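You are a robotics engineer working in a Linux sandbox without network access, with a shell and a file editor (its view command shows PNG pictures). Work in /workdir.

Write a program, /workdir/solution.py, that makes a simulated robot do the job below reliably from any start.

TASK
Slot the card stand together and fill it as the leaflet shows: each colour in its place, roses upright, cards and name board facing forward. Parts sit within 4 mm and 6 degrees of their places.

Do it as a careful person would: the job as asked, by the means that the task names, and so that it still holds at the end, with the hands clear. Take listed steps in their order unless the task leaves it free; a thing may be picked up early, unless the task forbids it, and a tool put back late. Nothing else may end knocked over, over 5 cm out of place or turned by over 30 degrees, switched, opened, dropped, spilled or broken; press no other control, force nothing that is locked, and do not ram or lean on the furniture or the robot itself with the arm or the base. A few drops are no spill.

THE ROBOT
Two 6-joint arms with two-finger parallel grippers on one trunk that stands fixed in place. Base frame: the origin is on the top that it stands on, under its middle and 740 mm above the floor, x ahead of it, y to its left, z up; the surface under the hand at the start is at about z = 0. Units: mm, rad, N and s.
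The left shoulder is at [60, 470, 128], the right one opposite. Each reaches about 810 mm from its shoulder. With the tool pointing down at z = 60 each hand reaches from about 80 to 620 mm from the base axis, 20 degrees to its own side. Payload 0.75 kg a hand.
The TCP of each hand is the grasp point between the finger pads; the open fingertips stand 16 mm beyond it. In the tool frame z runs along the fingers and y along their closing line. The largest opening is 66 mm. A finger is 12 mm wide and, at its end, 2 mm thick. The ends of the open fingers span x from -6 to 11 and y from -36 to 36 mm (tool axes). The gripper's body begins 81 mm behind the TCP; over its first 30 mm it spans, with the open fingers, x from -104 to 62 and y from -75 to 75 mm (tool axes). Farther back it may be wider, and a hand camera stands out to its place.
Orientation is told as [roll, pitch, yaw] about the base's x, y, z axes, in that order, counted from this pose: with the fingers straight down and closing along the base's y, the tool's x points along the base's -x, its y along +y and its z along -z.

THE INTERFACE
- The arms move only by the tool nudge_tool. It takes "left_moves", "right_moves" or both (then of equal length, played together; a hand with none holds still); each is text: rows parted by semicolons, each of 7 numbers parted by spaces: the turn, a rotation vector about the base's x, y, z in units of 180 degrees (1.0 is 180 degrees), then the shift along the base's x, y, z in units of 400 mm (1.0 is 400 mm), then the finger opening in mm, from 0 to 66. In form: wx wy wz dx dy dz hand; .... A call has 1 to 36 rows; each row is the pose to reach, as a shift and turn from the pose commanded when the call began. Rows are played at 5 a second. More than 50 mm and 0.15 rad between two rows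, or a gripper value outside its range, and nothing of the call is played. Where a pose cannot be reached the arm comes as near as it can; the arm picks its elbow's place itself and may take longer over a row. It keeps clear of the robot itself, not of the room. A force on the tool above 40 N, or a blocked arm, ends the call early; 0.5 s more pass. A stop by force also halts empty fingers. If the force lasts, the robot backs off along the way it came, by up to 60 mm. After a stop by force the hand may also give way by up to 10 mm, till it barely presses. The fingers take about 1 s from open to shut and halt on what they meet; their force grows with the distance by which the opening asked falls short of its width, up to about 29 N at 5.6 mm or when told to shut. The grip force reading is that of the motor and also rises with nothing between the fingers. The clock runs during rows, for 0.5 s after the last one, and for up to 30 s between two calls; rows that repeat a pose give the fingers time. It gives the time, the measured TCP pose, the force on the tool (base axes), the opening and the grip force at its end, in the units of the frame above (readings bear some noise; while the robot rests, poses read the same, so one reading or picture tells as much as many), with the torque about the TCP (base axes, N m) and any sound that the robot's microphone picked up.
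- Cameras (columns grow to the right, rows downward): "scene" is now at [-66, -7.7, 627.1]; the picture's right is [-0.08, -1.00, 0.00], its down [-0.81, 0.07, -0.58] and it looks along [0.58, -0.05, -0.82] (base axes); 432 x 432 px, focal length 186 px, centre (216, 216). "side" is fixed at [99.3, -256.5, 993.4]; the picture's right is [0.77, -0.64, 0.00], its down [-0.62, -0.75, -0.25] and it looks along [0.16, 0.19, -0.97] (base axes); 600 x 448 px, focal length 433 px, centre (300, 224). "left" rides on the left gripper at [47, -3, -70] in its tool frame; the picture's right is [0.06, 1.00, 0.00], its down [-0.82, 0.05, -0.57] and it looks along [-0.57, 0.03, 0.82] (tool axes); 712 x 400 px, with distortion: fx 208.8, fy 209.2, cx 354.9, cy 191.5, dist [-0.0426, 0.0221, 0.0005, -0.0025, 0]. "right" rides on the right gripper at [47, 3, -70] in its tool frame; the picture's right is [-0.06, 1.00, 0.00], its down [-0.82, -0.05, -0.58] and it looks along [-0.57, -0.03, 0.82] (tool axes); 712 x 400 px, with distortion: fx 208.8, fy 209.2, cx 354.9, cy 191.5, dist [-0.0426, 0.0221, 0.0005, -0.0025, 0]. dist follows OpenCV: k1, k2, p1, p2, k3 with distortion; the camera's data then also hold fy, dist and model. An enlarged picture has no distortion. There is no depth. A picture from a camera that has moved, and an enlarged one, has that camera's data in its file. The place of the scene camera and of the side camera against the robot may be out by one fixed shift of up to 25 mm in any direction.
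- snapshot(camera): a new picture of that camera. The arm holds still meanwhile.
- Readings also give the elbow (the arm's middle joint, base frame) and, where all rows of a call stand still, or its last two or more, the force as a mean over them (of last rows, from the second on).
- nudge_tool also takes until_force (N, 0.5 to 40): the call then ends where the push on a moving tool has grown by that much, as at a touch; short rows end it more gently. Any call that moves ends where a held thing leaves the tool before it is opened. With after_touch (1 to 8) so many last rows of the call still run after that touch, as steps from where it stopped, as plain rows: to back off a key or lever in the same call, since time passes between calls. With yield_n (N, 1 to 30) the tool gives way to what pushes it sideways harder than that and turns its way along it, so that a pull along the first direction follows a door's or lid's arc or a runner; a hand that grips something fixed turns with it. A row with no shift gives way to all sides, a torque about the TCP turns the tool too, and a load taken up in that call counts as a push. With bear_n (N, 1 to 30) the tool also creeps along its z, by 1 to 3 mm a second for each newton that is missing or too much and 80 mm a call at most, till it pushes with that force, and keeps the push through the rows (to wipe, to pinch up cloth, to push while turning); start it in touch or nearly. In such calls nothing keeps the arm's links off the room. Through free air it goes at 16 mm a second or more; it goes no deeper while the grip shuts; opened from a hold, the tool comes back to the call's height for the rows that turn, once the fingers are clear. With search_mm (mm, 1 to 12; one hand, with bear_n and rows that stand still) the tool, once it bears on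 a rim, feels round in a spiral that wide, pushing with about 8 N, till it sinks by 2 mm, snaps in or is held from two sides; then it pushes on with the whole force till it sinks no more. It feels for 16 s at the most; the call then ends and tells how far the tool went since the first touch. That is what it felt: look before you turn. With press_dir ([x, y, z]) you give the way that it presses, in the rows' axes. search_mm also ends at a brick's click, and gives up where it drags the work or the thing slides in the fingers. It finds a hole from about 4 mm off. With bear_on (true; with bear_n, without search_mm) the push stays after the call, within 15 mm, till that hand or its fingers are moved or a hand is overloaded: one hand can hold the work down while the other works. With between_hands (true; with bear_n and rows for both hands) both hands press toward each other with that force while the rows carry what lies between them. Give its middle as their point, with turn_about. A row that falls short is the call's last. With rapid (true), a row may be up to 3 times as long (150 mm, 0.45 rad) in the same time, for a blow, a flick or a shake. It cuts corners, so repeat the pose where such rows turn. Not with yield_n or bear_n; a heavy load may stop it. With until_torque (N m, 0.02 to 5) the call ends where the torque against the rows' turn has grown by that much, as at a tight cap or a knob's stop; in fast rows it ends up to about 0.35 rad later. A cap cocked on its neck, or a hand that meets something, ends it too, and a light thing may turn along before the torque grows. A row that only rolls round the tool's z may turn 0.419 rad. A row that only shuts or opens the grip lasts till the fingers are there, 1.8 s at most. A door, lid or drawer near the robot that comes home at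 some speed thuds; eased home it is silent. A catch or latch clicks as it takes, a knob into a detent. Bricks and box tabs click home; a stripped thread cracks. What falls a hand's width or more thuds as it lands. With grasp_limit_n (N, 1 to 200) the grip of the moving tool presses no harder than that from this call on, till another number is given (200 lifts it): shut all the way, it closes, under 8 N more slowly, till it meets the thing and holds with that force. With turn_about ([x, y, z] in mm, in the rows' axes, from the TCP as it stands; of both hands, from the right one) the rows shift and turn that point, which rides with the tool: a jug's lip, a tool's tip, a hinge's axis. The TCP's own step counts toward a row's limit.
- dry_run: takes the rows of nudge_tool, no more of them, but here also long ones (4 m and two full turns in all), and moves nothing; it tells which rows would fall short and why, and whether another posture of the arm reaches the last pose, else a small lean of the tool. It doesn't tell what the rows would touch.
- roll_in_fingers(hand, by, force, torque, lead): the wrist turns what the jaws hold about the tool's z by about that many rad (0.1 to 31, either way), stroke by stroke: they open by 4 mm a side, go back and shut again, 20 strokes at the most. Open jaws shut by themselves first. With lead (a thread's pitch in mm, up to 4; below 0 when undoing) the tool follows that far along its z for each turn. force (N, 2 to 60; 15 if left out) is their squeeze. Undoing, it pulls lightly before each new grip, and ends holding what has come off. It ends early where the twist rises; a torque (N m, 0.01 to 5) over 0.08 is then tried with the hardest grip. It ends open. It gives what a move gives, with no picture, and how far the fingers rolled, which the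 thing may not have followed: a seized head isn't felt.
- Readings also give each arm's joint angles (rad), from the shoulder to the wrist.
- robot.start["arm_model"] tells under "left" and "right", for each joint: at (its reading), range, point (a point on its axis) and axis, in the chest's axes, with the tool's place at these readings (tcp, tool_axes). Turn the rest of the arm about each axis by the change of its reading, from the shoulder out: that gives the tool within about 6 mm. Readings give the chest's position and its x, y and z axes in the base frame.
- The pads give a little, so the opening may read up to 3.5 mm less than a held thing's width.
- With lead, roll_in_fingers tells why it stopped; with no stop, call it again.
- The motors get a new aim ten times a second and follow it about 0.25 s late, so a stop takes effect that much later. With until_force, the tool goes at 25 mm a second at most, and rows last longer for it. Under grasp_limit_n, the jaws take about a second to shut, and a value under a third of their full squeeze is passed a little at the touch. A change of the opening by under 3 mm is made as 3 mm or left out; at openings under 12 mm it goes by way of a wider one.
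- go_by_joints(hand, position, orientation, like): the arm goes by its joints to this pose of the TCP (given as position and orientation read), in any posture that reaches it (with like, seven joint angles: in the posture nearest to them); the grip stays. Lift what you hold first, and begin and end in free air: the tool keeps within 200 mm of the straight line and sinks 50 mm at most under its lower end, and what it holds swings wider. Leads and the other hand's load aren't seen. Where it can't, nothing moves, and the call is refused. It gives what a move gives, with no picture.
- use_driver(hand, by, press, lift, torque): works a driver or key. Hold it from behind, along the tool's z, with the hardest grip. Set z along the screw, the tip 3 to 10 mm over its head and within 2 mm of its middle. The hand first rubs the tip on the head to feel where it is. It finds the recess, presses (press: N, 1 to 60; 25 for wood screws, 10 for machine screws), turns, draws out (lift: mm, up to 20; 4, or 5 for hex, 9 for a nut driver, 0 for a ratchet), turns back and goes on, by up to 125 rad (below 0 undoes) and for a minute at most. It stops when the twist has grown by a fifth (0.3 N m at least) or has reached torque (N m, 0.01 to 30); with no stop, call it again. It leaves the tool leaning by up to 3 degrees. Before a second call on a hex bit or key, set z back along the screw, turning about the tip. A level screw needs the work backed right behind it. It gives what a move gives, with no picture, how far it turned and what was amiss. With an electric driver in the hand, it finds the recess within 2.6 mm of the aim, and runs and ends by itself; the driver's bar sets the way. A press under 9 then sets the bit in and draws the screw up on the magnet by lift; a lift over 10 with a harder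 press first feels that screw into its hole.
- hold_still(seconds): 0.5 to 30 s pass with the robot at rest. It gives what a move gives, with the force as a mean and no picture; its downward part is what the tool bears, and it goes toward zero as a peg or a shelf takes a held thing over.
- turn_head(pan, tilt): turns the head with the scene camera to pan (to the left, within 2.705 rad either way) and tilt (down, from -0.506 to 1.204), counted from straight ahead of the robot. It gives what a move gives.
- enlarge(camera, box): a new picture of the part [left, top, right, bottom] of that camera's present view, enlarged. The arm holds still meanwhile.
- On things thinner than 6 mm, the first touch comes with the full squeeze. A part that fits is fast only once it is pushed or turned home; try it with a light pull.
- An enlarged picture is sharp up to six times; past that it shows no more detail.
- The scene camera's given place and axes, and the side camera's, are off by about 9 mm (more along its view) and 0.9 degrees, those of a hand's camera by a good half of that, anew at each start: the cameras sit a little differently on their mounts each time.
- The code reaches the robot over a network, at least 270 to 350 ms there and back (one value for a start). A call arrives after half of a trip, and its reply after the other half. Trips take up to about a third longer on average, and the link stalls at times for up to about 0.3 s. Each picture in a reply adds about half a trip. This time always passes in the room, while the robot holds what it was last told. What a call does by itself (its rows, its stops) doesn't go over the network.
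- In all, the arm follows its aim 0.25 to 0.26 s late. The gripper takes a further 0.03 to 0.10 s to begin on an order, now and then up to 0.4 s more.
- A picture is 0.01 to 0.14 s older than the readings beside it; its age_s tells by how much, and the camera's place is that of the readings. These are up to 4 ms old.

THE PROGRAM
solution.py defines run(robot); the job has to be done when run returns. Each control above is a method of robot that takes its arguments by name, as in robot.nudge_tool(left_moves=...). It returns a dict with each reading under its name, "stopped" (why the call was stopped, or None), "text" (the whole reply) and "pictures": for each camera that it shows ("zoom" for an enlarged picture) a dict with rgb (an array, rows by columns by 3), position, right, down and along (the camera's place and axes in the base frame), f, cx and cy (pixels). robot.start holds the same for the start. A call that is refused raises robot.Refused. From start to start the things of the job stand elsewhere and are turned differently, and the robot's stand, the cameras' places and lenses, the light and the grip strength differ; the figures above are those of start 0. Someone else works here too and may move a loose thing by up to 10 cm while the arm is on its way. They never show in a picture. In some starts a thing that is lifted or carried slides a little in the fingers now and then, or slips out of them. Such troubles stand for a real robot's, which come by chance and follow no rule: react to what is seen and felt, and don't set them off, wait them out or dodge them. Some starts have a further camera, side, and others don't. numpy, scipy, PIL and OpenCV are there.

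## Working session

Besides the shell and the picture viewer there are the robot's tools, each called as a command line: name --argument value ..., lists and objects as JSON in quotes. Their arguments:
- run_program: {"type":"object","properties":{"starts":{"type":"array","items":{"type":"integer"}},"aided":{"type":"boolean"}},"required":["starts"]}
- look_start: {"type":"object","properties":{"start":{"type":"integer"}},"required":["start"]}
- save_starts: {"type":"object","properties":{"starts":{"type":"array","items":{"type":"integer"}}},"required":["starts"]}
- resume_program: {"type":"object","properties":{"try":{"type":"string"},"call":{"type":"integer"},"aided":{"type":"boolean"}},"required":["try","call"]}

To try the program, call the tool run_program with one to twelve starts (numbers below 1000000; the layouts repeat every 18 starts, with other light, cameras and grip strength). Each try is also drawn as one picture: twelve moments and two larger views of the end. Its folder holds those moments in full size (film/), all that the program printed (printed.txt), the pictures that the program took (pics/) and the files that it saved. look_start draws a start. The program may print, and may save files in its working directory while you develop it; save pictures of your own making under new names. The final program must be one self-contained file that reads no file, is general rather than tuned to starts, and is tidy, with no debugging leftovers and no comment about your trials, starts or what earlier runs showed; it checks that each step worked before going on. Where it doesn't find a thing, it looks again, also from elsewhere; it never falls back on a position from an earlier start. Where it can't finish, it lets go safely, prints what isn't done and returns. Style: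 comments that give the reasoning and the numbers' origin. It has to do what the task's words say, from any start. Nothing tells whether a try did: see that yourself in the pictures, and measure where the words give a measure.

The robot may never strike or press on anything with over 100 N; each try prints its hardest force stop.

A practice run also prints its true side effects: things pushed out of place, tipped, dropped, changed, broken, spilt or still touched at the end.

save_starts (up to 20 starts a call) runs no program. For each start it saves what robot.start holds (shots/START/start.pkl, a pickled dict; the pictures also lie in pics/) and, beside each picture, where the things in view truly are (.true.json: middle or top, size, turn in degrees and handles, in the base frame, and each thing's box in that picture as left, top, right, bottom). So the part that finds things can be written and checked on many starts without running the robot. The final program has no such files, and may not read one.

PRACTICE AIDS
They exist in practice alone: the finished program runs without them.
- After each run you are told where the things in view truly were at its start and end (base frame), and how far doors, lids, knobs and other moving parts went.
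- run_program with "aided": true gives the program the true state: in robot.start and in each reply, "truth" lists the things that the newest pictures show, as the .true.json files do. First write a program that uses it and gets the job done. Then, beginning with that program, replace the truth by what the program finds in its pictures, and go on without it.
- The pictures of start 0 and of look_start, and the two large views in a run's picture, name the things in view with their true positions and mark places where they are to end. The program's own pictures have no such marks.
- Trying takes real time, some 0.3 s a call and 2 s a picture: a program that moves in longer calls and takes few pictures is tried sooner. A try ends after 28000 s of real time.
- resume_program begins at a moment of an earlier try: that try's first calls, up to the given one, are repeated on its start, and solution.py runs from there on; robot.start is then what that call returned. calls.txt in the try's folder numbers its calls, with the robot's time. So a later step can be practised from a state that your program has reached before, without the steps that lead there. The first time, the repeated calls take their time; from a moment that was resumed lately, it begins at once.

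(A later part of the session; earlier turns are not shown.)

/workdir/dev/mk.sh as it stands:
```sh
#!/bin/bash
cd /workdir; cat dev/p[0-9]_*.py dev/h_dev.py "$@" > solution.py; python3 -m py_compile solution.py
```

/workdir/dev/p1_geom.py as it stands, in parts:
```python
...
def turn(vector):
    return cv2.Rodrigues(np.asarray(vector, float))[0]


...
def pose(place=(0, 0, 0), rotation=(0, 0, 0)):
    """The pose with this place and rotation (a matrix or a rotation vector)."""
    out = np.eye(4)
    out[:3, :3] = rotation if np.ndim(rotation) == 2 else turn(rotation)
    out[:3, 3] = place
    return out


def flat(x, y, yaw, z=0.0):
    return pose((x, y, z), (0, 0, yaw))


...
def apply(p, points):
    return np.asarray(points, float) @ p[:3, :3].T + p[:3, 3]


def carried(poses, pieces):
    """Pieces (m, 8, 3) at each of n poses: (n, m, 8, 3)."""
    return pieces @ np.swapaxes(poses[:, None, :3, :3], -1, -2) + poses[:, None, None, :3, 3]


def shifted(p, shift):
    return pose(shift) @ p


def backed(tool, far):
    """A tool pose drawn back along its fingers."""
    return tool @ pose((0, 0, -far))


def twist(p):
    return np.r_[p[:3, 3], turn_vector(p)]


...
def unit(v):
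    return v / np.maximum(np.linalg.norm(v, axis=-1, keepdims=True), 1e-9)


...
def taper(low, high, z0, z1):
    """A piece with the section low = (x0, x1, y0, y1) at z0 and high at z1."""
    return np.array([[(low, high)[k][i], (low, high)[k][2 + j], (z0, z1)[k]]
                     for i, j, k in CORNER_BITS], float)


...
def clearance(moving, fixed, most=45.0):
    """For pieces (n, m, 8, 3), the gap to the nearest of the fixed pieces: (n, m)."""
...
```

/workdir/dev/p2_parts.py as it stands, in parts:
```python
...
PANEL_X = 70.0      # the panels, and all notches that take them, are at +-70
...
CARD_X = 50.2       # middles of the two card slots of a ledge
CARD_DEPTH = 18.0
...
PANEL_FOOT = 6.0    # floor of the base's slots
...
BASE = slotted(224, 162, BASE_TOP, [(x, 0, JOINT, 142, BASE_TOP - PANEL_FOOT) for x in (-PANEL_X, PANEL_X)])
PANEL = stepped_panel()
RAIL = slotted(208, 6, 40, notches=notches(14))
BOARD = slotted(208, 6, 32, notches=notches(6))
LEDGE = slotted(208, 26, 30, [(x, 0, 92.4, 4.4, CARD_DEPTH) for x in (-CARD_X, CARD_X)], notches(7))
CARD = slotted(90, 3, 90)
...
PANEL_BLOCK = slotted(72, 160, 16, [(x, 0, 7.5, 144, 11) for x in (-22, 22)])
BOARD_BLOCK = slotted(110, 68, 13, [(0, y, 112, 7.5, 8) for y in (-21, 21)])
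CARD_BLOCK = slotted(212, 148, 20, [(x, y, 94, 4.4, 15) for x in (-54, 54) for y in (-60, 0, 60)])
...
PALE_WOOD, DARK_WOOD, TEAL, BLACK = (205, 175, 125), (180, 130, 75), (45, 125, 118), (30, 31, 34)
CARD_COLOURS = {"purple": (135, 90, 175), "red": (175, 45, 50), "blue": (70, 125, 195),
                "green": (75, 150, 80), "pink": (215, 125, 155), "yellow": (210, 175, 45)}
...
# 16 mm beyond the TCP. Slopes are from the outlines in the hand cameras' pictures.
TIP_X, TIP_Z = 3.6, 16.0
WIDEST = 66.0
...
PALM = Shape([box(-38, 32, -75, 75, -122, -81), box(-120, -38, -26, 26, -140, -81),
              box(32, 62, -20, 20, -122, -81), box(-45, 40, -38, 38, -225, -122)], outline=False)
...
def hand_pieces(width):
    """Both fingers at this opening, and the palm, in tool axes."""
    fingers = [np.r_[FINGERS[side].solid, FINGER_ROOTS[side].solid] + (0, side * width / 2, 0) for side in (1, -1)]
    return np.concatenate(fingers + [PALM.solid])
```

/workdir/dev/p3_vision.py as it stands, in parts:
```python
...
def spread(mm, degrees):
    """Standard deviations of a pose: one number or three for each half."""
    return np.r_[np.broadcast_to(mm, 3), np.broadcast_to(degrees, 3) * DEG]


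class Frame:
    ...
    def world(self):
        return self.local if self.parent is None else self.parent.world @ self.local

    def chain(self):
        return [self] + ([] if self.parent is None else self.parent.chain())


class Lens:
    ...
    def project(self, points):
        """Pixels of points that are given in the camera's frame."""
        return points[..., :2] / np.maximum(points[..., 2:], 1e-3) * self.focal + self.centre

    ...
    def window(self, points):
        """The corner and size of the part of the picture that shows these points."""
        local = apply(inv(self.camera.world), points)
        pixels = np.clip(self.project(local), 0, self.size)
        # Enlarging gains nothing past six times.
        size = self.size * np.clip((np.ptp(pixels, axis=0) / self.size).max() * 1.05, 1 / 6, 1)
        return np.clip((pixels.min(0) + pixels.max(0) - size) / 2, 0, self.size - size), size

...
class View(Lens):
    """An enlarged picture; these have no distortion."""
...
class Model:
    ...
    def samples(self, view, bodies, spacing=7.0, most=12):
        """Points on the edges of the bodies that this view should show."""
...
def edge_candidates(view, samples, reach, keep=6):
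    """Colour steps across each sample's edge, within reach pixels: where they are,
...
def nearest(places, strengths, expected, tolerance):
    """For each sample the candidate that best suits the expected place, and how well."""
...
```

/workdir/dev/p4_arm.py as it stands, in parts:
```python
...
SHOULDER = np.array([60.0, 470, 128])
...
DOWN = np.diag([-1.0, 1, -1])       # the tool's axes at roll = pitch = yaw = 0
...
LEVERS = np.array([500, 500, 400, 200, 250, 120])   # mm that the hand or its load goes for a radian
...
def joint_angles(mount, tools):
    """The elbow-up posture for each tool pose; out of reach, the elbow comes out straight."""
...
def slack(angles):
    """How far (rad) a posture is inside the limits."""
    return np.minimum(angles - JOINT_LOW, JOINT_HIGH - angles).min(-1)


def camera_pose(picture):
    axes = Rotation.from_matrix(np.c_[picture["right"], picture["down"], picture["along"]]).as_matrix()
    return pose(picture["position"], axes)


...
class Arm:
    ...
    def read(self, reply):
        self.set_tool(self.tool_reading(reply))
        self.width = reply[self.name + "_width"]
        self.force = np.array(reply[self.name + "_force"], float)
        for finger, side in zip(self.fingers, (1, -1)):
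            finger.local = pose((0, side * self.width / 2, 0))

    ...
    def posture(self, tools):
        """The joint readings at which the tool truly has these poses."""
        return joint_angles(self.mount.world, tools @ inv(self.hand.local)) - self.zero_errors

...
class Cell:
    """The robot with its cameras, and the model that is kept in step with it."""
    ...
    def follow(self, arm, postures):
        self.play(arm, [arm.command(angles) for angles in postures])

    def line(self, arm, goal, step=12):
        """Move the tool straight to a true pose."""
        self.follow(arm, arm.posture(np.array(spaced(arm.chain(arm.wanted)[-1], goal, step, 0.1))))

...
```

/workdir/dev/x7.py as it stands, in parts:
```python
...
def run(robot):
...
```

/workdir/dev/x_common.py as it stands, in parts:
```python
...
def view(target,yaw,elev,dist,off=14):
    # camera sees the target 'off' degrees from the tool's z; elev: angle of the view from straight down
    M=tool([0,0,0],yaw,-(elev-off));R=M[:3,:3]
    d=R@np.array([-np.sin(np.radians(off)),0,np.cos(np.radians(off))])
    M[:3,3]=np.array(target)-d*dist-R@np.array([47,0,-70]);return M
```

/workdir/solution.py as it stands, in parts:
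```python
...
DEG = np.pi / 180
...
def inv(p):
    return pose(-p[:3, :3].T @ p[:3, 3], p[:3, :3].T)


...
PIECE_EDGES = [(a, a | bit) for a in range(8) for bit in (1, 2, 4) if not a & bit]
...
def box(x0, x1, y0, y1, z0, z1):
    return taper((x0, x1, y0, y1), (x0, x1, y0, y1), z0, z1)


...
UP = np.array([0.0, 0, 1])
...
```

```bash
cd /workdir && rm -f .gitignore; cat > dev/p5_plan.py <<'E'


# ----------------------------------------------------------------------------
# Planning: which hand takes a part where, and how the arms get about
# ----------------------------------------------------------------------------

@dataclass(eq=False)
class Kind:
    """How a kind of part is held: by its two faces, near its top edge."""
    shape: Shape
    thickness: float
    opening: float          # of the fingers as they come; the part's neighbours leave no more room
    holds: list             # places for the fingertips: (mm along the part, height)
    lever: float            # how far (mm) off its centre of gravity a hold counts as poor
    rise: float             # the lift that gets it clear of its slot
    either_way: bool = False
    along: tuple = (1, 0, 0)
    balance: float = 0.0    # where the centre of gravity is, along the part

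    @functools.cached_property
    def grasps(self):
        """Tool poses in the part's frame, and what speaks against each."""
        tools, costs = [], []
        along, deepest = np.array(self.along, float), min(height for _, height in self.holds)
        for (spot, height), tilt, flip in itertools.product(self.holds, np.arange(-50, 51, 10), (1, -1)):
            upright = np.c_[flip * along, np.cross(-UP, flip * along), -UP]
            tool = pose(spot * along + height * UP, turn(np.cross(UP, along) * tilt * DEG) @ upright)
            tools.append(tool @ pose(-TIP))
            shallow = min(height - deepest, 4) / 8
            costs.append(((spot - self.balance) / self.lever) ** 2 + (tilt / 40) ** 2 + shallow)
        tools, costs = np.array(tools), np.array(costs)
        free = clearance(carried(tools, PALM.solid), self.shape.solid).min(1) > 8
        return tools[free], costs[free]

    @property
    def feet(self):
        """Two points of the lower edge that tell how well the part is lined up."""
        return np.outer((-1, 1), self.along) * min(self.shape.high @ self.along, PANEL_X)


def top_holds(spots, heights):
    return list(itertools.product(spots, heights))


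LONG_SPOTS = (-70, -45, -20, 0, 20, 45, 70)
PANEL_KIND = Kind(PANEL, 6, 26, [(20, 62), (-5, 40), (52, 85), (-35, 22)], 35, 45, along=(0, 1, 0), balance=20)
RAIL_KIND = Kind(RAIL, 6, 22, top_holds(LONG_SPOTS, [26]), 35, 60, either_way=True)
BOARD_KIND = Kind(BOARD, 6, 22, top_holds(LONG_SPOTS, [24]), 35, 60)
LEDGE_KIND = Kind(LEDGE, 26, 44, top_holds(LONG_SPOTS, [21]), 28, 60, either_way=True)
CARD_KIND = Kind(CARD, 3, 24, top_holds((-34, -17, 0, 17, 34), [77, 81]), 60, 45)


class Part(Frame):
    def __init__(self, name, parent, local, kind, colour):
        super().__init__(name, parent, local, kind.shape, colour)
        self.kind = kind


@dataclass
class Seat:
    """A place in the stand."""
    name: str
    parts: list         # any of these may go there
    supports: list      # what it rests on
    local: np.ndarray   # where it is in the frame of the base
    gates: tuple        # heights above it at which the part catches unless it is lined up
    early: float = 1.0  # the fingers let go this much above it
    lean: float = 0.0   # the part comes in leaning forward by this much


@dataclass
class Plan:
    cost: float
    part: Part
    arm: Arm
    grasp: np.ndarray
    facing: np.ndarray              # the part's pose in its seat: as it is, or turned round
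    regrasp: np.ndarray = None      # the other hand's grasp, where the first cannot reach the seat
    meeting: np.ndarray = None      # the part's pose as it changes hands


class Blocked(Exception):
    """No free way was found."""


APPROACH = 70.0     # the hand comes and goes along its fingers over this length
HOVER = 4.0         # a part is lined up this much above its first gate
DIP = 22.0          # longer than the shoulder's dead band
MARGIN = 12.0       # on the way, a hand runs up to about 6 mm off its path
# How much more room each piece of Arm.bulk is given, the less well its size is known.
PADDING = np.array([12, 0, 1, 1, 0, 1, 1, 4, 4, 4, 4])
TABLE_TOP = box(-900, 900, -900, 900, -99, 0)
# The camera's pole and head, and the arms' bases.
TRUNK = [box(-50, 50, -50, 50, 0, 540), box(-150, 70, -120, 120, 540, 720),
         box(-60, 150, 380, 560, 0, 170), box(-60, 150, -560, -380, 0, 170)]
# Other jobs' things lie about: low ones anywhere, tall ones beyond the arms' bases.
CLUTTER = [box(-900, 900, -900, 900, -99, 25), box(-900, 900, 650, 900, 0, 250), box(-900, 900, -900, -650, 0, 250)]


def release_width(kind):
    """Under 12 mm the fingers would open by way of a wider opening anyway."""
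    return max(kind.thickness + 6, 12)


def parked(arm):
    """A posture that leaves the table free, for the other arm and for the scene camera."""
    return joint_angles(arm.shoulder, pose((300, 500 * arm.side, 330), DOWN))


def facing_camera(arm, target, heading, elevation, distance):
    """The tool pose at which the hand's camera sees a point just beyond the fingertips.
    Elevation counts from straight down; the wrist hardly rolls."""
    axes = Rotation.from_euler("yz", [10 * DEG - elevation, heading]).as_matrix() @ DOWN
    sight = axes @ [-np.sin(10 * DEG), 0, np.cos(10 * DEG)]
    return pose(target - distance * sight - axes @ arm.lens[:3, 3], axes)


class Planner:
    def __init__(self, cell):
        self.cell = cell
        self.things = []        # frames of all things whose places are known
        self.walls = []         # pieces for the leaflets
        self.random = np.random.default_rng(0)

    def obstacles(self, without=None):
        held = [arm.held for arm in self.cell.arms]
        things = [apply(thing.world, thing.shape.solid) for thing in self.things
                  if thing is not without and thing not in held]
        return np.concatenate([np.array([TABLE_TOP, *TRUNK, *self.walls]), *things])

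    def surroundings(self, arm):
        """All that an arm has to pass on its way."""
        other = self.cell.other(arm)
        bulk = other.bulk(other.wanted[None], max(other.width, other.opening), other.load)[0]
        return np.concatenate([self.obstacles(), CLUTTER, bulk])

    @staticmethod
    def room(arm, postures, width, fixed, load=None):
        free = clearance(arm.bulk(postures, width, load), fixed)
        free[:, :len(PADDING)] -= PADDING
        return free.min(1)

    def strain(self, arm, stops, fixed):
        """What speaks against each of a list of courses, inf where it is impossible.
        A course has one pose from each stop: (tool poses, opening of the fingers)."""
        postures = [arm.posture(tools) for tools, _ in stops]
        spare = np.min([slack(angles) for angles in postures], axis=0)
        room = np.where(spare > 0, 9.0, 0)
        for angles, (_, width) in zip(postures, stops):
            left = room > 1
            room[left] = np.minimum(room[left], self.room(arm, angles[left], width, fixed))
        return np.where(room > 1, ((9 - room) / 6) ** 2 + (np.maximum(0.25 - spare, 0) / 0.2) ** 2, np.inf)

    def taking(self, arm, part):
        kind = part.kind
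        tools = part.world @ kind.grasps[0]
        stops = [(backed(tools, far), kind.opening) for far in (0, APPROACH / 2, APPROACH)]
        stops.append((shifted(tools, UP * kind.rise), kind.thickness))
        return self.strain(arm, stops, self.obstacles(part))

    def placing(self, arm, part, seat, target):
        kind = part.kind
        tools = shifted(target, UP * seat.early) @ kind.grasps[0]
        stops = [(shifted(tools, UP * height), kind.thickness) for height in (0, seat.gates[0] + HOVER + DIP)]
        stops += [(backed(tools, far), release_width(kind)) for far in (20, APPROACH)]
        return self.strain(arm, stops, self.obstacles(part))

    def choose(self, seat, target, parts):
        """The best way to bring one of the parts to a seat: with one hand if that is possible."""
        kind = parts[0].kind
        tools, poor = kind.grasps
        facings = [flat(0, 0, yaw) for yaw in (0, np.pi)[:1 + kind.either_way]]
        takes = {(arm, part): self.taking(arm, part) + poor for arm in self.cell.arms for part in parts}
        places = {arm: np.array([self.placing(arm, parts[0], seat, target @ facing) for facing in facings])
                  for arm in self.cell.arms}
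        plans = []
        for (arm, part), take in takes.items():
            costs = take + places[arm]
            facing, index = np.unravel_index(costs.argmin(), costs.shape)
            plans.append(Plan(costs.min(), part, arm, tools[index], facings[facing]))
        best = min(plans, key=lambda plan: plan.cost)
        for (arm, part), take in takes.items():
            if best.cost > 6:
                place = places[self.cell.other(arm)]
                for cost, first, second in self.pairs(kind, take, place.min(0) + poor, best.cost - 3):
                    meeting = self.meeting(arm, part, tools[first], tools[second])
                    if meeting is not None:
                        best = Plan(cost + 3, part, arm, tools[first], facings[place[:, second].argmin()],
                                    tools[second], meeting)
                        break
        if np.isinf(best.cost):
            raise Blocked("no grasp reaches both the part and its place")
        return best

    @staticmethod
    def pairs(kind, give, take, most):
        """Pairs of grasps that leave room for both hands at once, the best first."""
        tools = kind.grasps[0]
        hand = hand_pieces(kind.opening)
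        found = []
        for first in np.argsort(give)[:40]:
            seconds = np.flatnonzero(give[first] + take < most)
            if len(seconds):
                free = clearance(carried(tools[seconds], hand), apply(tools[first], hand), HAND_GAP + 1).min(1)
                found += [(give[first] + take[second], first, second) for second in seconds[free > HAND_GAP]]
        return sorted(found)[:25]

    def meeting(self, giver, part, give, take):
        """A pose in mid-air, as low as may be, at which both hands can hold the part."""
        taker, kind = self.cell.other(giver), part.kind
        centres = np.array(list(itertools.product((140, 210, 280, 350, 420), (-110, 0, 110), (110, 170, 230, 290))))
        roll_axis = np.cross(UP, kind.along)
        rolls = [(yaw, roll) for yaw in np.arange(0, 360, 30) for roll in (-20, 0, 20)]
        poses = np.repeat([pose(rotation=UP * yaw * DEG) @ pose(rotation=roll_axis * roll * DEG)
                           @ pose(-UP * kind.shape.high[2] / 2) for yaw, roll in rolls], len(centres), axis=0)
        poses[:, :3, 3] += np.tile(centres, (len(rolls), 1))
        costs = poses[:, 2, 3] / 150 + 8 * (1 - poses[:, 2, 2])
        fixed = np.concatenate([self.obstacles(part), CLUTTER])
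        courses = [(arm, arm.posture(backed(poses @ grasp, far)))
                   for arm, grasp in ((giver, give), (taker, take)) for far in (0, APPROACH)]
        spare = np.min([slack(postures) for _, postures in courses], axis=0)
        costs += np.where(spare > 0.05, (np.maximum(0.35 - spare, 0) / 0.2) ** 2, np.inf)
        rows = np.argsort(costs)[:min(np.isfinite(costs).sum(), 120)]
        rows = rows[clearance(carried(poses[rows], kind.shape.solid), fixed).min(1) > 25]
        for arm, postures in courses:
            rows = rows[self.room(arm, postures[rows], kind.opening, fixed) > 20]
        for row in rows:
            bulk = giver.bulk(courses[0][1][row][None], kind.opening)[0]
            if self.room(taker, courses[2][1][row][None], kind.opening, bulk)[0] > HAND_GAP - 5:
                return poses[row]
        return None

    def route(self, arm, goal):
        """Postures to go straight between (in joint angles) so as to get to a goal."""
        fixed, load = self.surroundings(arm), arm.load
        width = arm.width if arm.held else max(arm.width, arm.opening)
        ends = np.array([arm.wanted, goal])
        end_room = self.room(arm, ends, width, fixed, load)
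        if end_room[1] < 1:
            raise Blocked("the goal is taken")

        def free(postures):
            # Close to the ends there need be no more room than there is at them.
            far = np.linalg.norm((postures[:, None] - ends) * LEVERS, axis=2)
            need = np.minimum(MARGIN, (end_room - 1.5 + 0.08 * far).min(1))
            return self.room(arm, postures, width, fixed, load) >= need

        @functools.cache
        def passable(a, b):
            return free(np.linspace(nodes[a], nodes[b], int(lengths[a, b] / 12) + 2)).all()

        nodes = [parked(arm)]
        for tool in arm.chain(ends)[-1]:
            inward = unit((arm.shoulder - tool)[:3, 3] * [1, 1, 0])
            tools = [shifted(tool, UP * rise + inward * pull) for rise in (35, 80, 150) for pull in (0, 60, 140)]
            nodes += list(arm.posture(np.array(tools + [backed(tool, 50), backed(tool, 120)])))
        nodes = np.array(nodes)
        mixes = self.random.random((30, 6))
        nodes = np.r_[nodes, mixes * self.random.choice(nodes, 30) + (1 - mixes) * self.random.choice(nodes, 30)]
        nodes = np.r_[ends, nodes[(slack(nodes) > 0) & free(nodes)]]
        lengths = np.linalg.norm((nodes[:, None] - nodes) * LEVERS, axis=2) + 50
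        while True:
            totals, before = dijkstra(lengths, indices=1, return_predecessors=True)
            if np.isinf(totals[0]):
                raise Blocked("no free way")
            path = [0]
            while path[-1] != 1:
                path.append(before[path[-1]])
            closed = next((leg for leg in zip(path, path[1:]) if not passable(*sorted(leg))), None)
            if closed is None:
                return nodes[path]
            lengths[closed] = lengths[closed[::-1]] = np.inf
E
python3 - <<'E'
p='/workdir/dev/p2_parts.py';s=open(p).read()
s=s.replace("TIP_X, TIP_Z = 3.6, 16.0","TIP_Z = 16.0\nTIP = np.array([3.6, 0, TIP_Z])")
open(p,'w').write(s)
p='/workdir/dev/p5_plan.py';s=open(p).read()
s=s.replace("MARGIN = 12.0 ","HAND_GAP = 14.0     # between the two hands as a part changes hands\nMARGIN = 12.0 ")
open(p,'w').write(s)
E
cat > dev/p7_job.py <<'E'


# ----------------------------------------------------------------------------
# The job
# ----------------------------------------------------------------------------

# The leaflet's steps 6 to 8, as seen from the front: the back row first, left before right.
CARD_ORDER = ("purple", "red", "blue", "green", "pink", "yellow")
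# Where the panels' seats put the bottoms of the crosspieces: (y, z) in the frame of the base.
RAIL_AT, BOARD_AT = (54.4, 94), (-59, 20)
LEDGES_AT = {"front": (-36.2, 23), "middle": (-3.6, 53), "back": (29.0, 83)}


def seats_of(kit):
    """The leaflet's steps. A seat's supports are the seats filled before it."""
    panels = [Seat(f"{name} panel", kit["panels"], [], pose((x, 0, PANEL_FOOT)), (13,), early=1.5)
              for name, x in (("left", -PANEL_X), ("right", PANEL_X))]
    # The rail passes the posts' tops, then its notches go over the seats.
    rail = Seat("back rail", kit["rail"], panels, pose((0, *RAIL_AT)), (30, 14))
    # A ledge passes the post behind it, then the one in front; then its notches go over the seats.
    ledges = [Seat(f"{name} ledge", kit["ledges"], panels, pose((0, *at)), (45, 15, 7))
              for name, at in LEDGES_AT.items()]
    # Upright, the finger behind the back ledge would not fit in front of the rail.
    ledges[2].lean, ledges[2].early, ledges[2].gates = 8 * DEG, 2, (41, 15, 7)
    # The finger behind the board meets the front ledge if it goes all the way down.
    board = Seat("name board", kit["board"], panels, pose((0, *BOARD_AT)), (18, 6), early=2.5)
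    places = [(ledge, x) for ledge in ledges[::-1] for x in (-CARD_X, CARD_X)]
    cards = [Seat(f"{colour} card", kit[colour], [ledge], ledge.local @ pose((x, 0, LEDGE.high[2] - CARD_DEPTH)),
                  (CARD_DEPTH,), early=4) for colour, (ledge, x) in zip(CARD_ORDER, places)]
    return [*panels, rail, *ledges, board, *cards]
E
cat > dev/h_dev.py <<'E'

# ---- dev helpers
import pickle,time,os,sys
np.set_printoptions(suppress=True,linewidth=250,precision=2)
LOG=open('log.txt','w')
def say(*a): print(*a,file=LOG,flush=True)
def tw(p): t=twist(p);return np.r_[t[:3],t[3:]/DEG].round(2)
def dg(t): return np.r_[t[:3],t[3:]/DEG].round(2)
COUNT=[0]
def draw(model,view,bodies,tag=''):
    im=view.rgb[...,::-1].copy();im=(255*(im/255.)**.8).astype('u1')
    s=model.samples(view,bodies,spacing=8,most=16) if bodies else []
    if len(s):
        p,q=edge_candidates(view,s,5);o,m=nearest(p,q,np.zeros(len(s)),1.0)
        for u,k in zip(s.pixel,m): cv2.circle(im,tuple((u*8).round().astype(int)),7,(0,255,0) if k>.2 else (0,0,255),-1,cv2.LINE_AA,3)
    os.makedirs('fit',exist_ok=True);COUNT[0]+=1;cv2.imwrite('fit/%03d_%s.jpg'%(COUNT[0],tag.replace(' ','_')),im,[cv2.IMWRITE_JPEG_QUALITY,88]);return COUNT[0]
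def scene_from_truth(m,truth):
    fl=spread([1,1,0],[0,0,.7]);B={};th={}
    for t in truth: th.setdefault(t['name'],[]).append(t)
    F=lambda t,z=0:flat(t['centre'][0],t['centre'][1],t['yaw']*DEG,z)
    def add(n,par,loc,sh,col,sg): B[n]=m.add((Part if isinstance(sh,Kind) else Frame)(n,par,loc,sh,col),sg);return B[n]
    b=F(th['card stand base'][0])
    if -b[:2,1]@[-.7,1]<0: b=b@flat(0,0,np.pi)
    add('base',None,b,BASE,DARK_WOOD,fl)
    ps=th['stepped side panel'];c=np.mean([p['centre'] for p in ps],0)
    pb=add('pb',None,flat(c[0],c[1],ps[0]['yaw']*DEG),PANEL_BLOCK,DARK_WOOD,fl)
    kit={'panels':[add('panel%d'%k,pb,pose((x,0,5)),PANEL_KIND,PALE_WOOD,spread([.4,1,0],[0,.3,.3])) for k,x in enumerate((22,-22))]}
    kit['ledges']=[add('ledge%d'%k,None,F(t),LEDGE_KIND,PALE_WOOD,fl) for k,t in enumerate(th['card ledge'])]
    c=np.mean([th['name board'][0]['centre'],th['back rail'][0]['centre']],0)
    bb=add('bb',None,flat(c[0],c[1],th['name board'][0]['yaw']*DEG),BOARD_BLOCK,DARK_WOOD,fl)
    kit['board']=[add('board',bb,pose((0,-21,5)),BOARD_KIND,TEAL,spread([1,.4,0],[.5,0,.3]))]
    kit['rail']=[add('rail',bb,pose((0,21,5)),RAIL_KIND,PALE_WOOD,spread([1,.4,0],[.5,0,.3]))]
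    cb=add('cb',None,F(th['wide slotted block'][0]),CARD_BLOCK,DARK_WOOD,fl)
    for (x,y),c in zip([(x,y) for y in(-60,0,60) for x in(-54,54)],['purple','blue','red','pink','yellow','green']):
        kit[c]=[add(c,cb,pose((x,y,5)),CARD_KIND,CARD_COLOURS[c],spread([1,.5,0],[3,0,.3]))]
    return B,kit
E
cat > dev/dbg2.py <<'E'
def load(k):
    s=pickle.load(open('/workdir/shots/%d/start.pkl'%k,'rb'));th={}
    for f in glob.glob('/workdir/shots/%d/pics/*.true.json'%k):
        j=json.load(open(f));j=j if isinstance(j,list) else j['things']
        for t in j: th[t['name'],tuple(t['centre'])]=t
    s['truth']=list(th.values());return s
class Fake:
    def __init__(s,k): s.start=load(k)
def tile(ims,cols,out):
    h=max(i.shape[0] for i in ims);w=max(i.shape[1] for i in ims);rows=-(-len(ims)//cols);W=np.zeros((rows*h,cols*w,3),'u1')
    for k,i in enumerate(ims): W[k//cols*h:k//cols*h+i.shape[0],k%cols*w:k%cols*w+i.shape[1]]=i
    cv2.imwrite(out,W)
import glob,json
E
cat > dev/run.sh <<'E'
#!/bin/bash
# usage: dev/run.sh script.py args  -> runs script with all parts prepended (cwd /tmp/w)
s=$(realpath $1); shift; cd /workdir; mkdir -p /tmp/w
cat dev/p[0-9]_*.py dev/h_dev.py dev/dbg2.py $s > /tmp/_t_$$.py; cd /tmp/w; OMP_NUM_THREADS=1 OPENBLAS_NUM_THREADS=1 python3 /tmp/_t_$$.py "$@"; rm /tmp/_t_$$.py
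E
cat > dev/t7.py <<'E'
for k in map(int,sys.argv[1:]):
    r=Fake(k);c=Cell(r);pl=Planner(c)
    try: B,kit=scene_from_truth(c.model,r.start['truth'])
    except KeyError as e: print(k,'no',e);continue
    pl.things=list(B.values());seats=seats_of(kit);used=[];out=[];t0=time.process_time()
    for a in c.arms: a.wanted=parked(a)
    for s in seats:
        parts=[p for p in s.parts if p not in used]
        tg=B['base'].world@s.local
        piv=pose((0,-13,7));tg2=tg@piv@pose(rotation=(s.lean,0,0))@inv(piv)
        try: p=pl.choose(s,tg2,parts)
        except Blocked as e: out.append(s.name+' BLOCKED');p=None;part=parts[0]
        if p:
            part=p.part
            def d(g):
                al=np.array(part.kind.along);tip=apply(g,TIP);return '%d/%d/%d'%(tip@al,tip[2],round(np.degrees(np.arcsin(-g[:3,2]@al))))
            out.append('%s %s %.1f %s'%(s.name.split()[0],p.arm.name[0],p.cost,d(p.grasp))+('' if p.regrasp is None else '>'+d(p.regrasp)+'@'+str(p.meeting[:3,3].astype(int))))
            a=p.arm
            try:
                a.width=a.opening=part.kind.opening;g=part.world@p.grasp;n1=len(pl.route(a,a.posture(backed(g,APPROACH))))
                a.wanted=a.posture(shifted(g,UP*part.kind.rise));a.width=part.kind.thickness;a.held=part;old=part.local;part.local=inv(p.grasp)
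                if p.regrasp is not None:
                    pl.route(a,a.posture(p.meeting@p.grasp));a.wanted=a.posture(p.meeting@p.grasp);o=c.other(a);o.width=o.opening=part.kind.opening
                    pl.route(o,o.posture(backed(p.meeting@p.regrasp,APPROACH)));a.held=None;a.wanted=parked(a);a=o;a.wanted=o.posture(p.meeting@p.regrasp);a.held=part;part.local=inv(p.regrasp);a.width=part.kind.thickness
                n2=len(pl.route(a,a.posture(shifted(tg2,UP*(s.gates[0]+HOVER+DIP))@p.facing@inv(part.local))));out[-1]+=' r%d%d'%(n1,n2)
            except Blocked as e: out[-1]+=' ROUTE '+str(e)
            for a in c.arms: a.held=None;a.wanted=parked(a)
        used.append(part);part.parent=B['base'];part.local=s.local
    print(k,'%.1fs'%(time.process_time()-t0),' | '.join(out))
E
dev/run.sh dev/t7.py 0 1 2 6 9 11 16 17
```

```text
0 2.4s left l 1.3 20/62/-30 r22 | right panel BLOCKED | back r 0.0 0/26/0 r23 | front r 0.0 0/21/0 r23 | middle r 0.0 0/21/0 r23 | back r 1.2 0/21/0 r23 | name r 1.4 0/24/0 r23 | purple l 0.6 17/77/30 r23 | red l 0.1 0/77/10 r23 | blue l 0.9 17/77/20 r23 | green l 0.1 0/77/0 r23 | pink l 0.5 17/77/10 r22 | yellow l 0.0 0/77/0 r23
1 2.7s left l 1.5 20/62/-40 r22 | right l 0.8 20/61/-20 r23 | back r 0.0 0/26/0 r23 | front r 0.0 0/21/0 r24 | middle r 0.0 0/21/0 r23 | back r 1.2 0/21/0 r23 | name r 1.4 0/24/0 r23 | purple r 1.3 34/77/40 r24 | red r 2.9 34/81/50 r24 | blue r 0.9 17/77/20 r23 | green r 1.7 17/77/40 r23 | pink r 1.7 34/77/20 r23 | yellow l 1.0 34/77/20 r23
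2 4.0s left l 1.1 20/62/-30 r23 | right l 0.8 20/61/-20 r23 | back r 0.0 0/26/0 r23 | front r 0.0 0/21/0 r24 | middle r 0.0 0/21/0 r23 | back r 1.9 0/21/0 r23 | name r 1.4 0/24/0 r24 | purple r 1.3 34/77/40 r24 | red r 2.0 34/77/40 r35 | blue r 0.9 17/77/20 r23 | green r 0.9 34/77/30 r24 | pink r 1.0 17/77/20 r22 | yellow l 2.1 0/77/20 r23
6 3.6s left l 0.6 20/61/-10 r23 | right l 1.1 20/61/-20 r23 | back r 0.0 0/26/0 r23 | front r 0.0 0/21/0 r23 | middle r 0.0 0/21/0 r23 | back r 1.2 0/21/0 r23 | name r 1.4 0/24/0 r23 | purple l 4.3 34/77/30>-34/77/-10@[350   0  65] r23 | red l 4.2 34/77/20>-17/77/-30@[350 110  65] r24 | blue l 1.0 0/77/20 r22 | green l 0.2 17/77/0 r24 | pink l 0.1 17/77/0 r22 | yellow l 0.0 0/77/0 r23
9 3.9s left l 0.8 20/61/-20 r22 | right l 0.8 20/61/-20 r24 | back r 0.0 0/26/0 r23 | front r 0.0 0/21/0 r24 | middle r 0.0 0/21/0 r23 | back r 1.2 0/21/0 r23 | name r 1.4 0/24/0 r23 | purple card BLOCKED | red l 4.4 34/77/30>-34/77/-10@[363 117  67] r24 | blue l 1.4 17/77/20 r23 | green l 0.5 34/77/0 ROUTE no free way | pink l 0.4 34/77/0 r22 | yellow l 0.0 0/77/0 r23
11 3.8s left l 0.8 20/61/-20 r23 | right l 0.5 20/62/0 r24 | back r 0.0 0/26/0 r22 | front r 0.0 0/21/0 r23 | middle r 0.1 0/21/-10 r23 | back r 1.2 0/21/0 r23 | name r 1.4 0/24/0 r23 | purple l 5.1 -34/77/0>34/77/40@[350 110  65] r23 | red card BLOCKED | blue l 0.0 0/77/0 r22 | green l 0.2 -17/77/0 r23 | pink l 0.0 0/77/0 r22 | yellow l 0.0 0/77/0 r23
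16 3.5s left l 0.8 20/61/-20 r22 | right l 0.5 20/62/0 r23 | back r 0.0 0/26/0 r23 | front r 0.0 0/21/0 r23 | middle r 0.3 0/21/0 r23 | back r 1.3 0/21/0 r23 | name r 1.4 0/24/0 r23 | purple card BLOCKED | red l 4.4 34/77/30>-34/77/-10@[350 125 127] r24 | blue l 0.8 17/77/10 r22 | green l 0.4 -17/77/0 ROUTE no free way | pink l 0.0 0/77/0 r22 | yellow l 0.0 0/77/0 r23
17 2.4s left l 0.8 20/61/-20 r22 | right l 0.5 20/62/0 r23 | back r 0.0 0/26/0 r23 | front r 0.0 0/21/0 r23 | middle r 0.0 0/21/0 r23 | back r 1.7 0/21/0 r22 | name r 1.4 0/24/0 r23 | purple l 1.4 17/77/30 r23 | red l 0.6 0/77/20 r24 | blue l 1.1 0/77/20 r23 | green l 0.1 17/77/0 r23 | pink l 0.5 17/77/10 r22 | yellow l 0.0 0/77/0 r23
```

```bash
cd /workdir && cat > dev/t8.py <<'E'
k=int(sys.argv[1]);want=sys.argv[2]
r=Fake(k);c=Cell(r);pl=Planner(c);B,kit=scene_from_truth(c.model,r.start['truth'])
pl.things=list(B.values());seats=seats_of(kit);used=[]
for s in seats:
    parts=[p for p in s.parts if p not in used];part=parts[0]
    if s.name.startswith(want):
        tg=B['base'].world@s.local
        for part in parts:
          G=part.kind.grasps[0];al=np.array(part.kind.along)
          d=lambda g:'%d/%d/%d%s'%(apply(g,TIP)@al,apply(g,TIP)[2],round(np.degrees(np.arcsin(-g[:3,2]@al))),'+' if g[:3,0]@al>0 else '-')
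          print(part.name,part.world[:3,3],tg[:3,3])
          for a in c.arms:
            for nm,v in(('take',pl.taking(a,part)),('place',pl.placing(a,part,s,tg))):
                print(a.name,nm,np.isfinite(v).sum(),' '.join(d(g) for g,x in zip(G,v) if np.isfinite(x))[:500])
          for a in c.arms:
            prs=pl.pairs(part.kind,pl.taking(a,part),pl.placing(c.other(a),part,s,tg),99)
            print(a.name,len(prs),[(d(G[i]),d(G[j]),pl.meeting(a,part,G[i],G[j]) is not None) for _,i,j in prs[:8]])
        break
    used.append(part);part.parent=B['base'];part.local=s.local
E
dev/run.sh dev/t8.py 9 purple; dev/run.sh dev/t8.py 0 left; python3 -c "
import pickle
s=pickle.load(open('/workdir/shots/0/start.pkl','rb'));print([j['range'] for j in s['arm_model']['left']['joints']] if 'joints' in s['arm_model']['left'] else s['arm_model']['left'])"
```

```text
purple [142.02 275.87   5.  ] [321.48 -65.26  95.  ]
left take 59 -34/77/0- -34/77/10- -34/77/20- -34/77/30- -34/81/0- -34/81/10- -34/81/20- -34/81/30- -17/77/-10- -17/77/0- -17/77/10- -17/77/20- -17/77/30- -17/81/-10- -17/81/0- -17/81/10- -17/81/20- -17/81/30- 0/77/-20- 0/77/-10- 0/77/0- 0/77/10- 0/77/20- 0/77/30- 0/81/-20- 0/81/-10- 0/81/0- 0/81/10- 0/81/20- 0/81/30- 17/77/-20- 17/77/-10- 17/77/0- 17/77/10- 17/77/20- 17/77/30- 17/81/-30- 17/81/-20- 17/81/-10- 17/81/0- 17/81/10- 17/81/20- 17/81/30- 34/77/-30- 34/77/-20- 34/77/-10- 34/77/0- 34/77/10- 34/77/20-
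left place 15 -34/77/50+ -34/77/50- -34/81/50+ -34/81/50- -17/77/40- -17/77/50+ -17/81/50+ 0/77/40+ 0/77/40- 0/81/40+ 0/81/40- 17/77/40+ 17/77/40- 17/81/40+ 17/81/40-
right take 0 
right place 108 -34/77/0- -34/77/10+ -34/77/10- -34/77/20+ -34/77/20- -34/77/30+ -34/77/30- -34/77/40+ -34/77/40- -34/77/50+ -34/77/50- -34/81/10+ -34/81/10- -34/81/20+ -34/81/20- -34/81/30+ -34/81/30- -34/81/40+ -34/81/40- -34/81/50+ -34/81/50- -17/77/0+ -17/77/0- -17/77/10+ -17/77/10- -17/77/20+ -17/77/20- -17/77/30+ -17/77/30- -17/77/40+ -17/77/40- -17/77/50+ -17/77/50- -17/81/0+ -17/81/0- -17/81/10+ -17/81/10- -17/81/20+ -17/81/20- -17/81/30+ -17/81/30- -17/81/40+ -17/81/40- -17/81/50+ -17/81/50- 0/77/0+ 0/
left 0 []
right 0 []
panel0 [538.83 176.52   5.  ] [335.71 -72.12   6.  ]
left take 39 20/62/-50+ 20/62/-50- 20/62/-40+ 20/62/-40- 20/62/-30+ 20/61/-30- 20/61/-20+ 20/61/-20- 20/61/-10+ 20/62/-10- -5/40/-50+ -5/40/-50- -4/40/-40+ -5/40/-40- -4/40/-30+ -5/40/-30- -5/40/-20+ -5/40/-20- -5/40/-10+ -5/40/-10- -5/40/0+ -5/40/0- 52/85/-50+ 52/85/-50- 52/85/-40+ 52/85/-40- 52/85/-30+ 52/85/-30- 52/85/-20+ -35/21/-50- -35/22/-40+ -35/21/-40- -35/21/-30+ -35/22/-30- -35/22/-20+ -35/22/-20- -35/22/-10+ -35/21/-10- -35/22/0+
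left place 26 20/62/-50+ 20/62/-50- 20/62/-40+ 20/62/-40- 20/62/-30+ 20/61/-30- -5/40/-50+ -5/40/-50- -4/40/-40+ -5/40/-40- -4/40/-30+ -5/40/-30- -5/40/-20+ -5/40/-20- 52/85/-50+ 52/85/-50- 52/85/-40+ 52/85/-40- -35/21/-50- -35/22/-40+ -35/21/-40- -35/21/-30+ -35/22/-30- -35/22/-20+ -35/22/-20- -35/22/-10+
right take 0 
right place 14 20/61/-10+ 20/62/0+ 20/62/10+ 20/61/20+ 20/61/30+ -5/40/-10+ -5/40/0+ 52/85/-20+ 52/85/-10+ 52/85/0+ 52/85/10+ 52/85/20+ 52/85/30+ -35/22/0+
left 25 [('20/62/-50+', '52/85/20+', True), ('-4/40/-40+', '52/85/10+', True), ('-4/40/-40+', '52/85/20+', True), ('-4/40/-30+', '52/85/20+', True), ('-35/22/-20+', '52/85/20+', True), ('20/62/-50+', '52/85/30+', True), ('20/62/-40+', '52/85/30+', True), ('-5/40/-50-', '52/85/30+', True)]
right 0 []
panel1 [580.17 161.48   5.  ] [335.71 -72.12   6.  ]
left take 0 
left place 26 20/62/-50+ 20/62/-50- 20/62/-40+ 20/62/-40- 20/62/-30+ 20/61/-30- -5/40/-50+ -5/40/-50- -4/40/-40+ -5/40/-40- -4/40/-30+ -5/40/-30- -5/40/-20+ -5/40/-20- 52/85/-50+ 52/85/-50- 52/85/-40+ 52/85/-40- -35/21/-50- -35/22/-40+ -35/21/-40- -35/21/-30+ -35/22/-30- -35/22/-20+ -35/22/-20- -35/22/-10+
right take 0 
right place 14 20/61/-10+ 20/62/0+ 20/62/10+ 20/61/20+ 20/61/30+ -5/40/-10+ -5/40/0+ 52/85/-20+ 52/85/-10+ 52/85/0+ 52/85/10+ 52/85/20+ 52/85/30+ -35/22/0+
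left 0 []
right 0 []
{'at': [0.73426, 0.21956, 0.0, 1.33046, 0.00017, 1.60884, 0.72763], 'range': [[-3.05433, 3.05433], [-1.81514, 1.22173], [0.0, 0.0], [0.03491, 3.10669], [-3.05433, 3.05433], [-1.8326, 2.19911], [-3.05433, 3.05433]], 'point': [[60.0, 470.0, -48.0], [60.0, 470.0, 0.0], [60.0, 470.0, 0.0], [151.7, 387.3, 279.9], [300.1, 253.3, 284.0], [374.3, 186.3, 286.1], [372.9, 187.5, 181.3]], 'axis': [[0.0, 0.0, -1.0], [0.6701, 0.7423, 0.0], [0.0, 0.0, 0.0], [0.6701, 0.7423, 0.0], [-0.7421, 0.6699, -0.0207], [0.6701, 0.7423, -0.0002], [0.0131, -0.0115, 0.9998]], 'slides': [False, False, False, False, False, False, False], 'tcp': [371.8, 188.6, 86.3], 'tool_axes': [[-0.9999, 0.0058, 0.0123], [0.0059, 0.9999, 0.0115], [-0.0123, 0.0115, -0.9999]]}
```

```bash
cd /workdir && cat > dev/t9.py <<'E'
r=Fake(0);ims=[]
for nm in('side','scene'):
    p=r.start['pictures'][nm];S=2 if nm=='side' else 2.5;im=cv2.resize(p['rgb'][...,::-1],None,fx=S,fy=S,interpolation=cv2.INTER_CUBIC);im=(255*(im/255.)**.55).astype('u1')
    v=View(p,None);C=inv(camera_pose(p))
    for b in [box(-40,160,370,570,0,30),box(0,120,410,530,0,165),box(-40,160,-570,-370,0,30),box(0,120,-530,-410,0,165),box(-40,40,-40,40,0,300)]:
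        u=(v.project(apply(C,b))+.5)*S
        for i,j in PIECE_EDGES: cv2.line(im,tuple(u[i].astype(int)),tuple(u[j].astype(int)),(0,255,0),1,cv2.LINE_AA)
    ims.append(im)
tile([ims[0],ims[1][400:1000]],1,'/workdir/pics/a.png')
E
dev/run.sh dev/t9.py
```

```text
(no output)
```

View /workdir/pics/a.png

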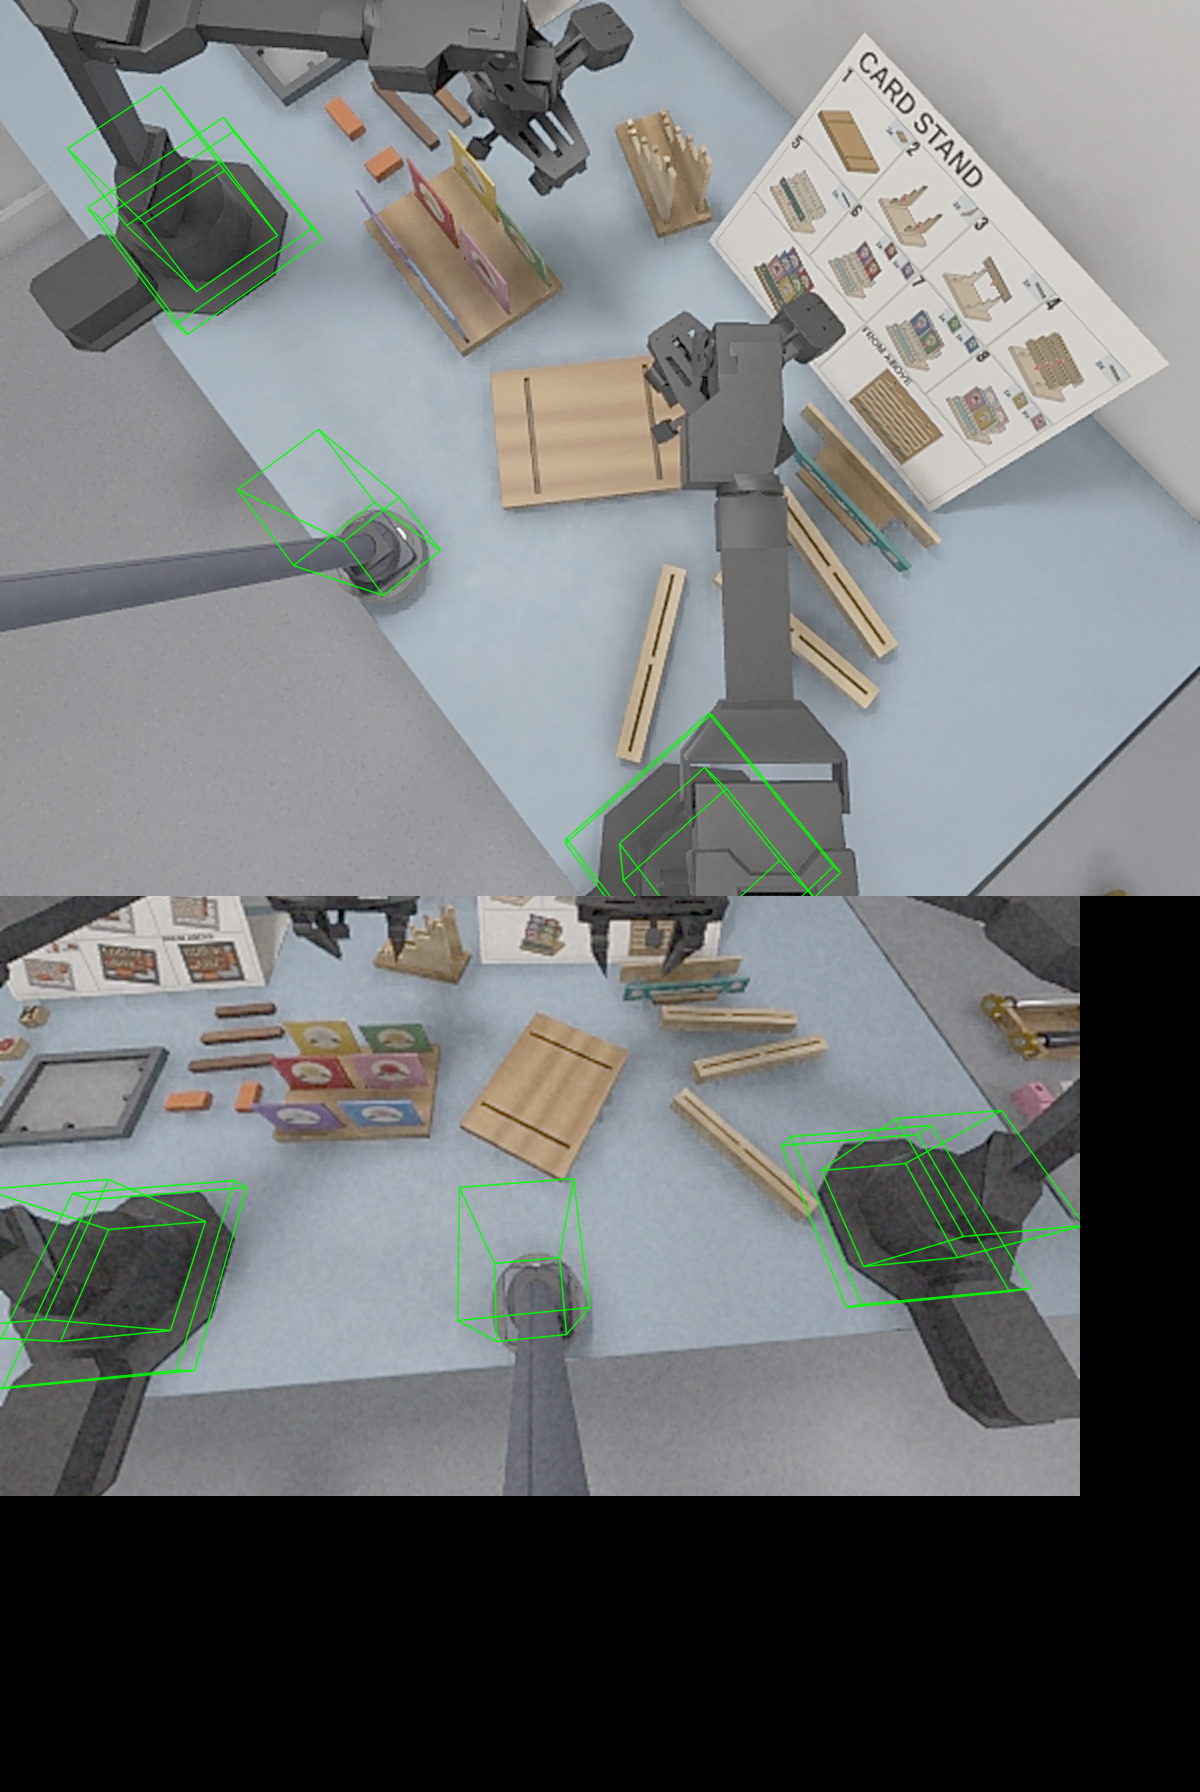

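```bash
cd /workdir && python3 - <<'E'
p='/workdir/dev/p5_plan.py';s=open(p).read()
a=s.index("# The camera's pole");b=s.index("# Other jobs'")
s=s[:a]+'''# The scene camera's pole and head; each arm's foot plate and turret.
TRUNK = [taper((-50, 50, -50, 50), (-95, -25, -30, 30), 0, 540), box(-150, 40, -100, 100, 540, 720),
         *(piece + SHOULDER * [1, side, 0] for side in (1, -1) for piece in
           (box(-95, 95, -95, 95, 0, 25), taper((-65, 65, -65, 65), (-50, 50, -50, 50), 25, 165)))]
'''+s[b:]
open(p,'w').write(s)
E
cat > dev/x8.py <<'E'
def run(robot):
    c=Cell(robot);out=[]
    for a in c.arms:
        q=parked(a);c.follow(a,[a.wanted+(q-a.wanted)*(1-np.cos(np.pi*k/14))/2 for k in range(1,15)])
    lens=c.lenses[c.scene]
    regs=[box(x0,x1,y0,y1,0,40) for x0,x1 in((-80,320),(260,680)) for y0,y1 in((-620,-150),(-230,230),(150,560))]+[box(500,600,y-260,y+260,0,270) for y in(-120,)]
    for P in [None]+regs:
        corner,size=(np.zeros(2),lens.size) if P is None else lens.window(P)
        r=robot.enlarge(camera='scene',box=[int(round(e)) for e in(*corner,*corner+size)]);out.append((r['pictures']['zoom'],r.get('truth')))
    r=robot.snapshot(camera='scene')
    pickle.dump((out,r.get('truth'),[a.wanted for a in c.arms]),open('survey.pkl','wb'))
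E
dev/mk.sh dev/x8.py
```

```text
(no output)
```

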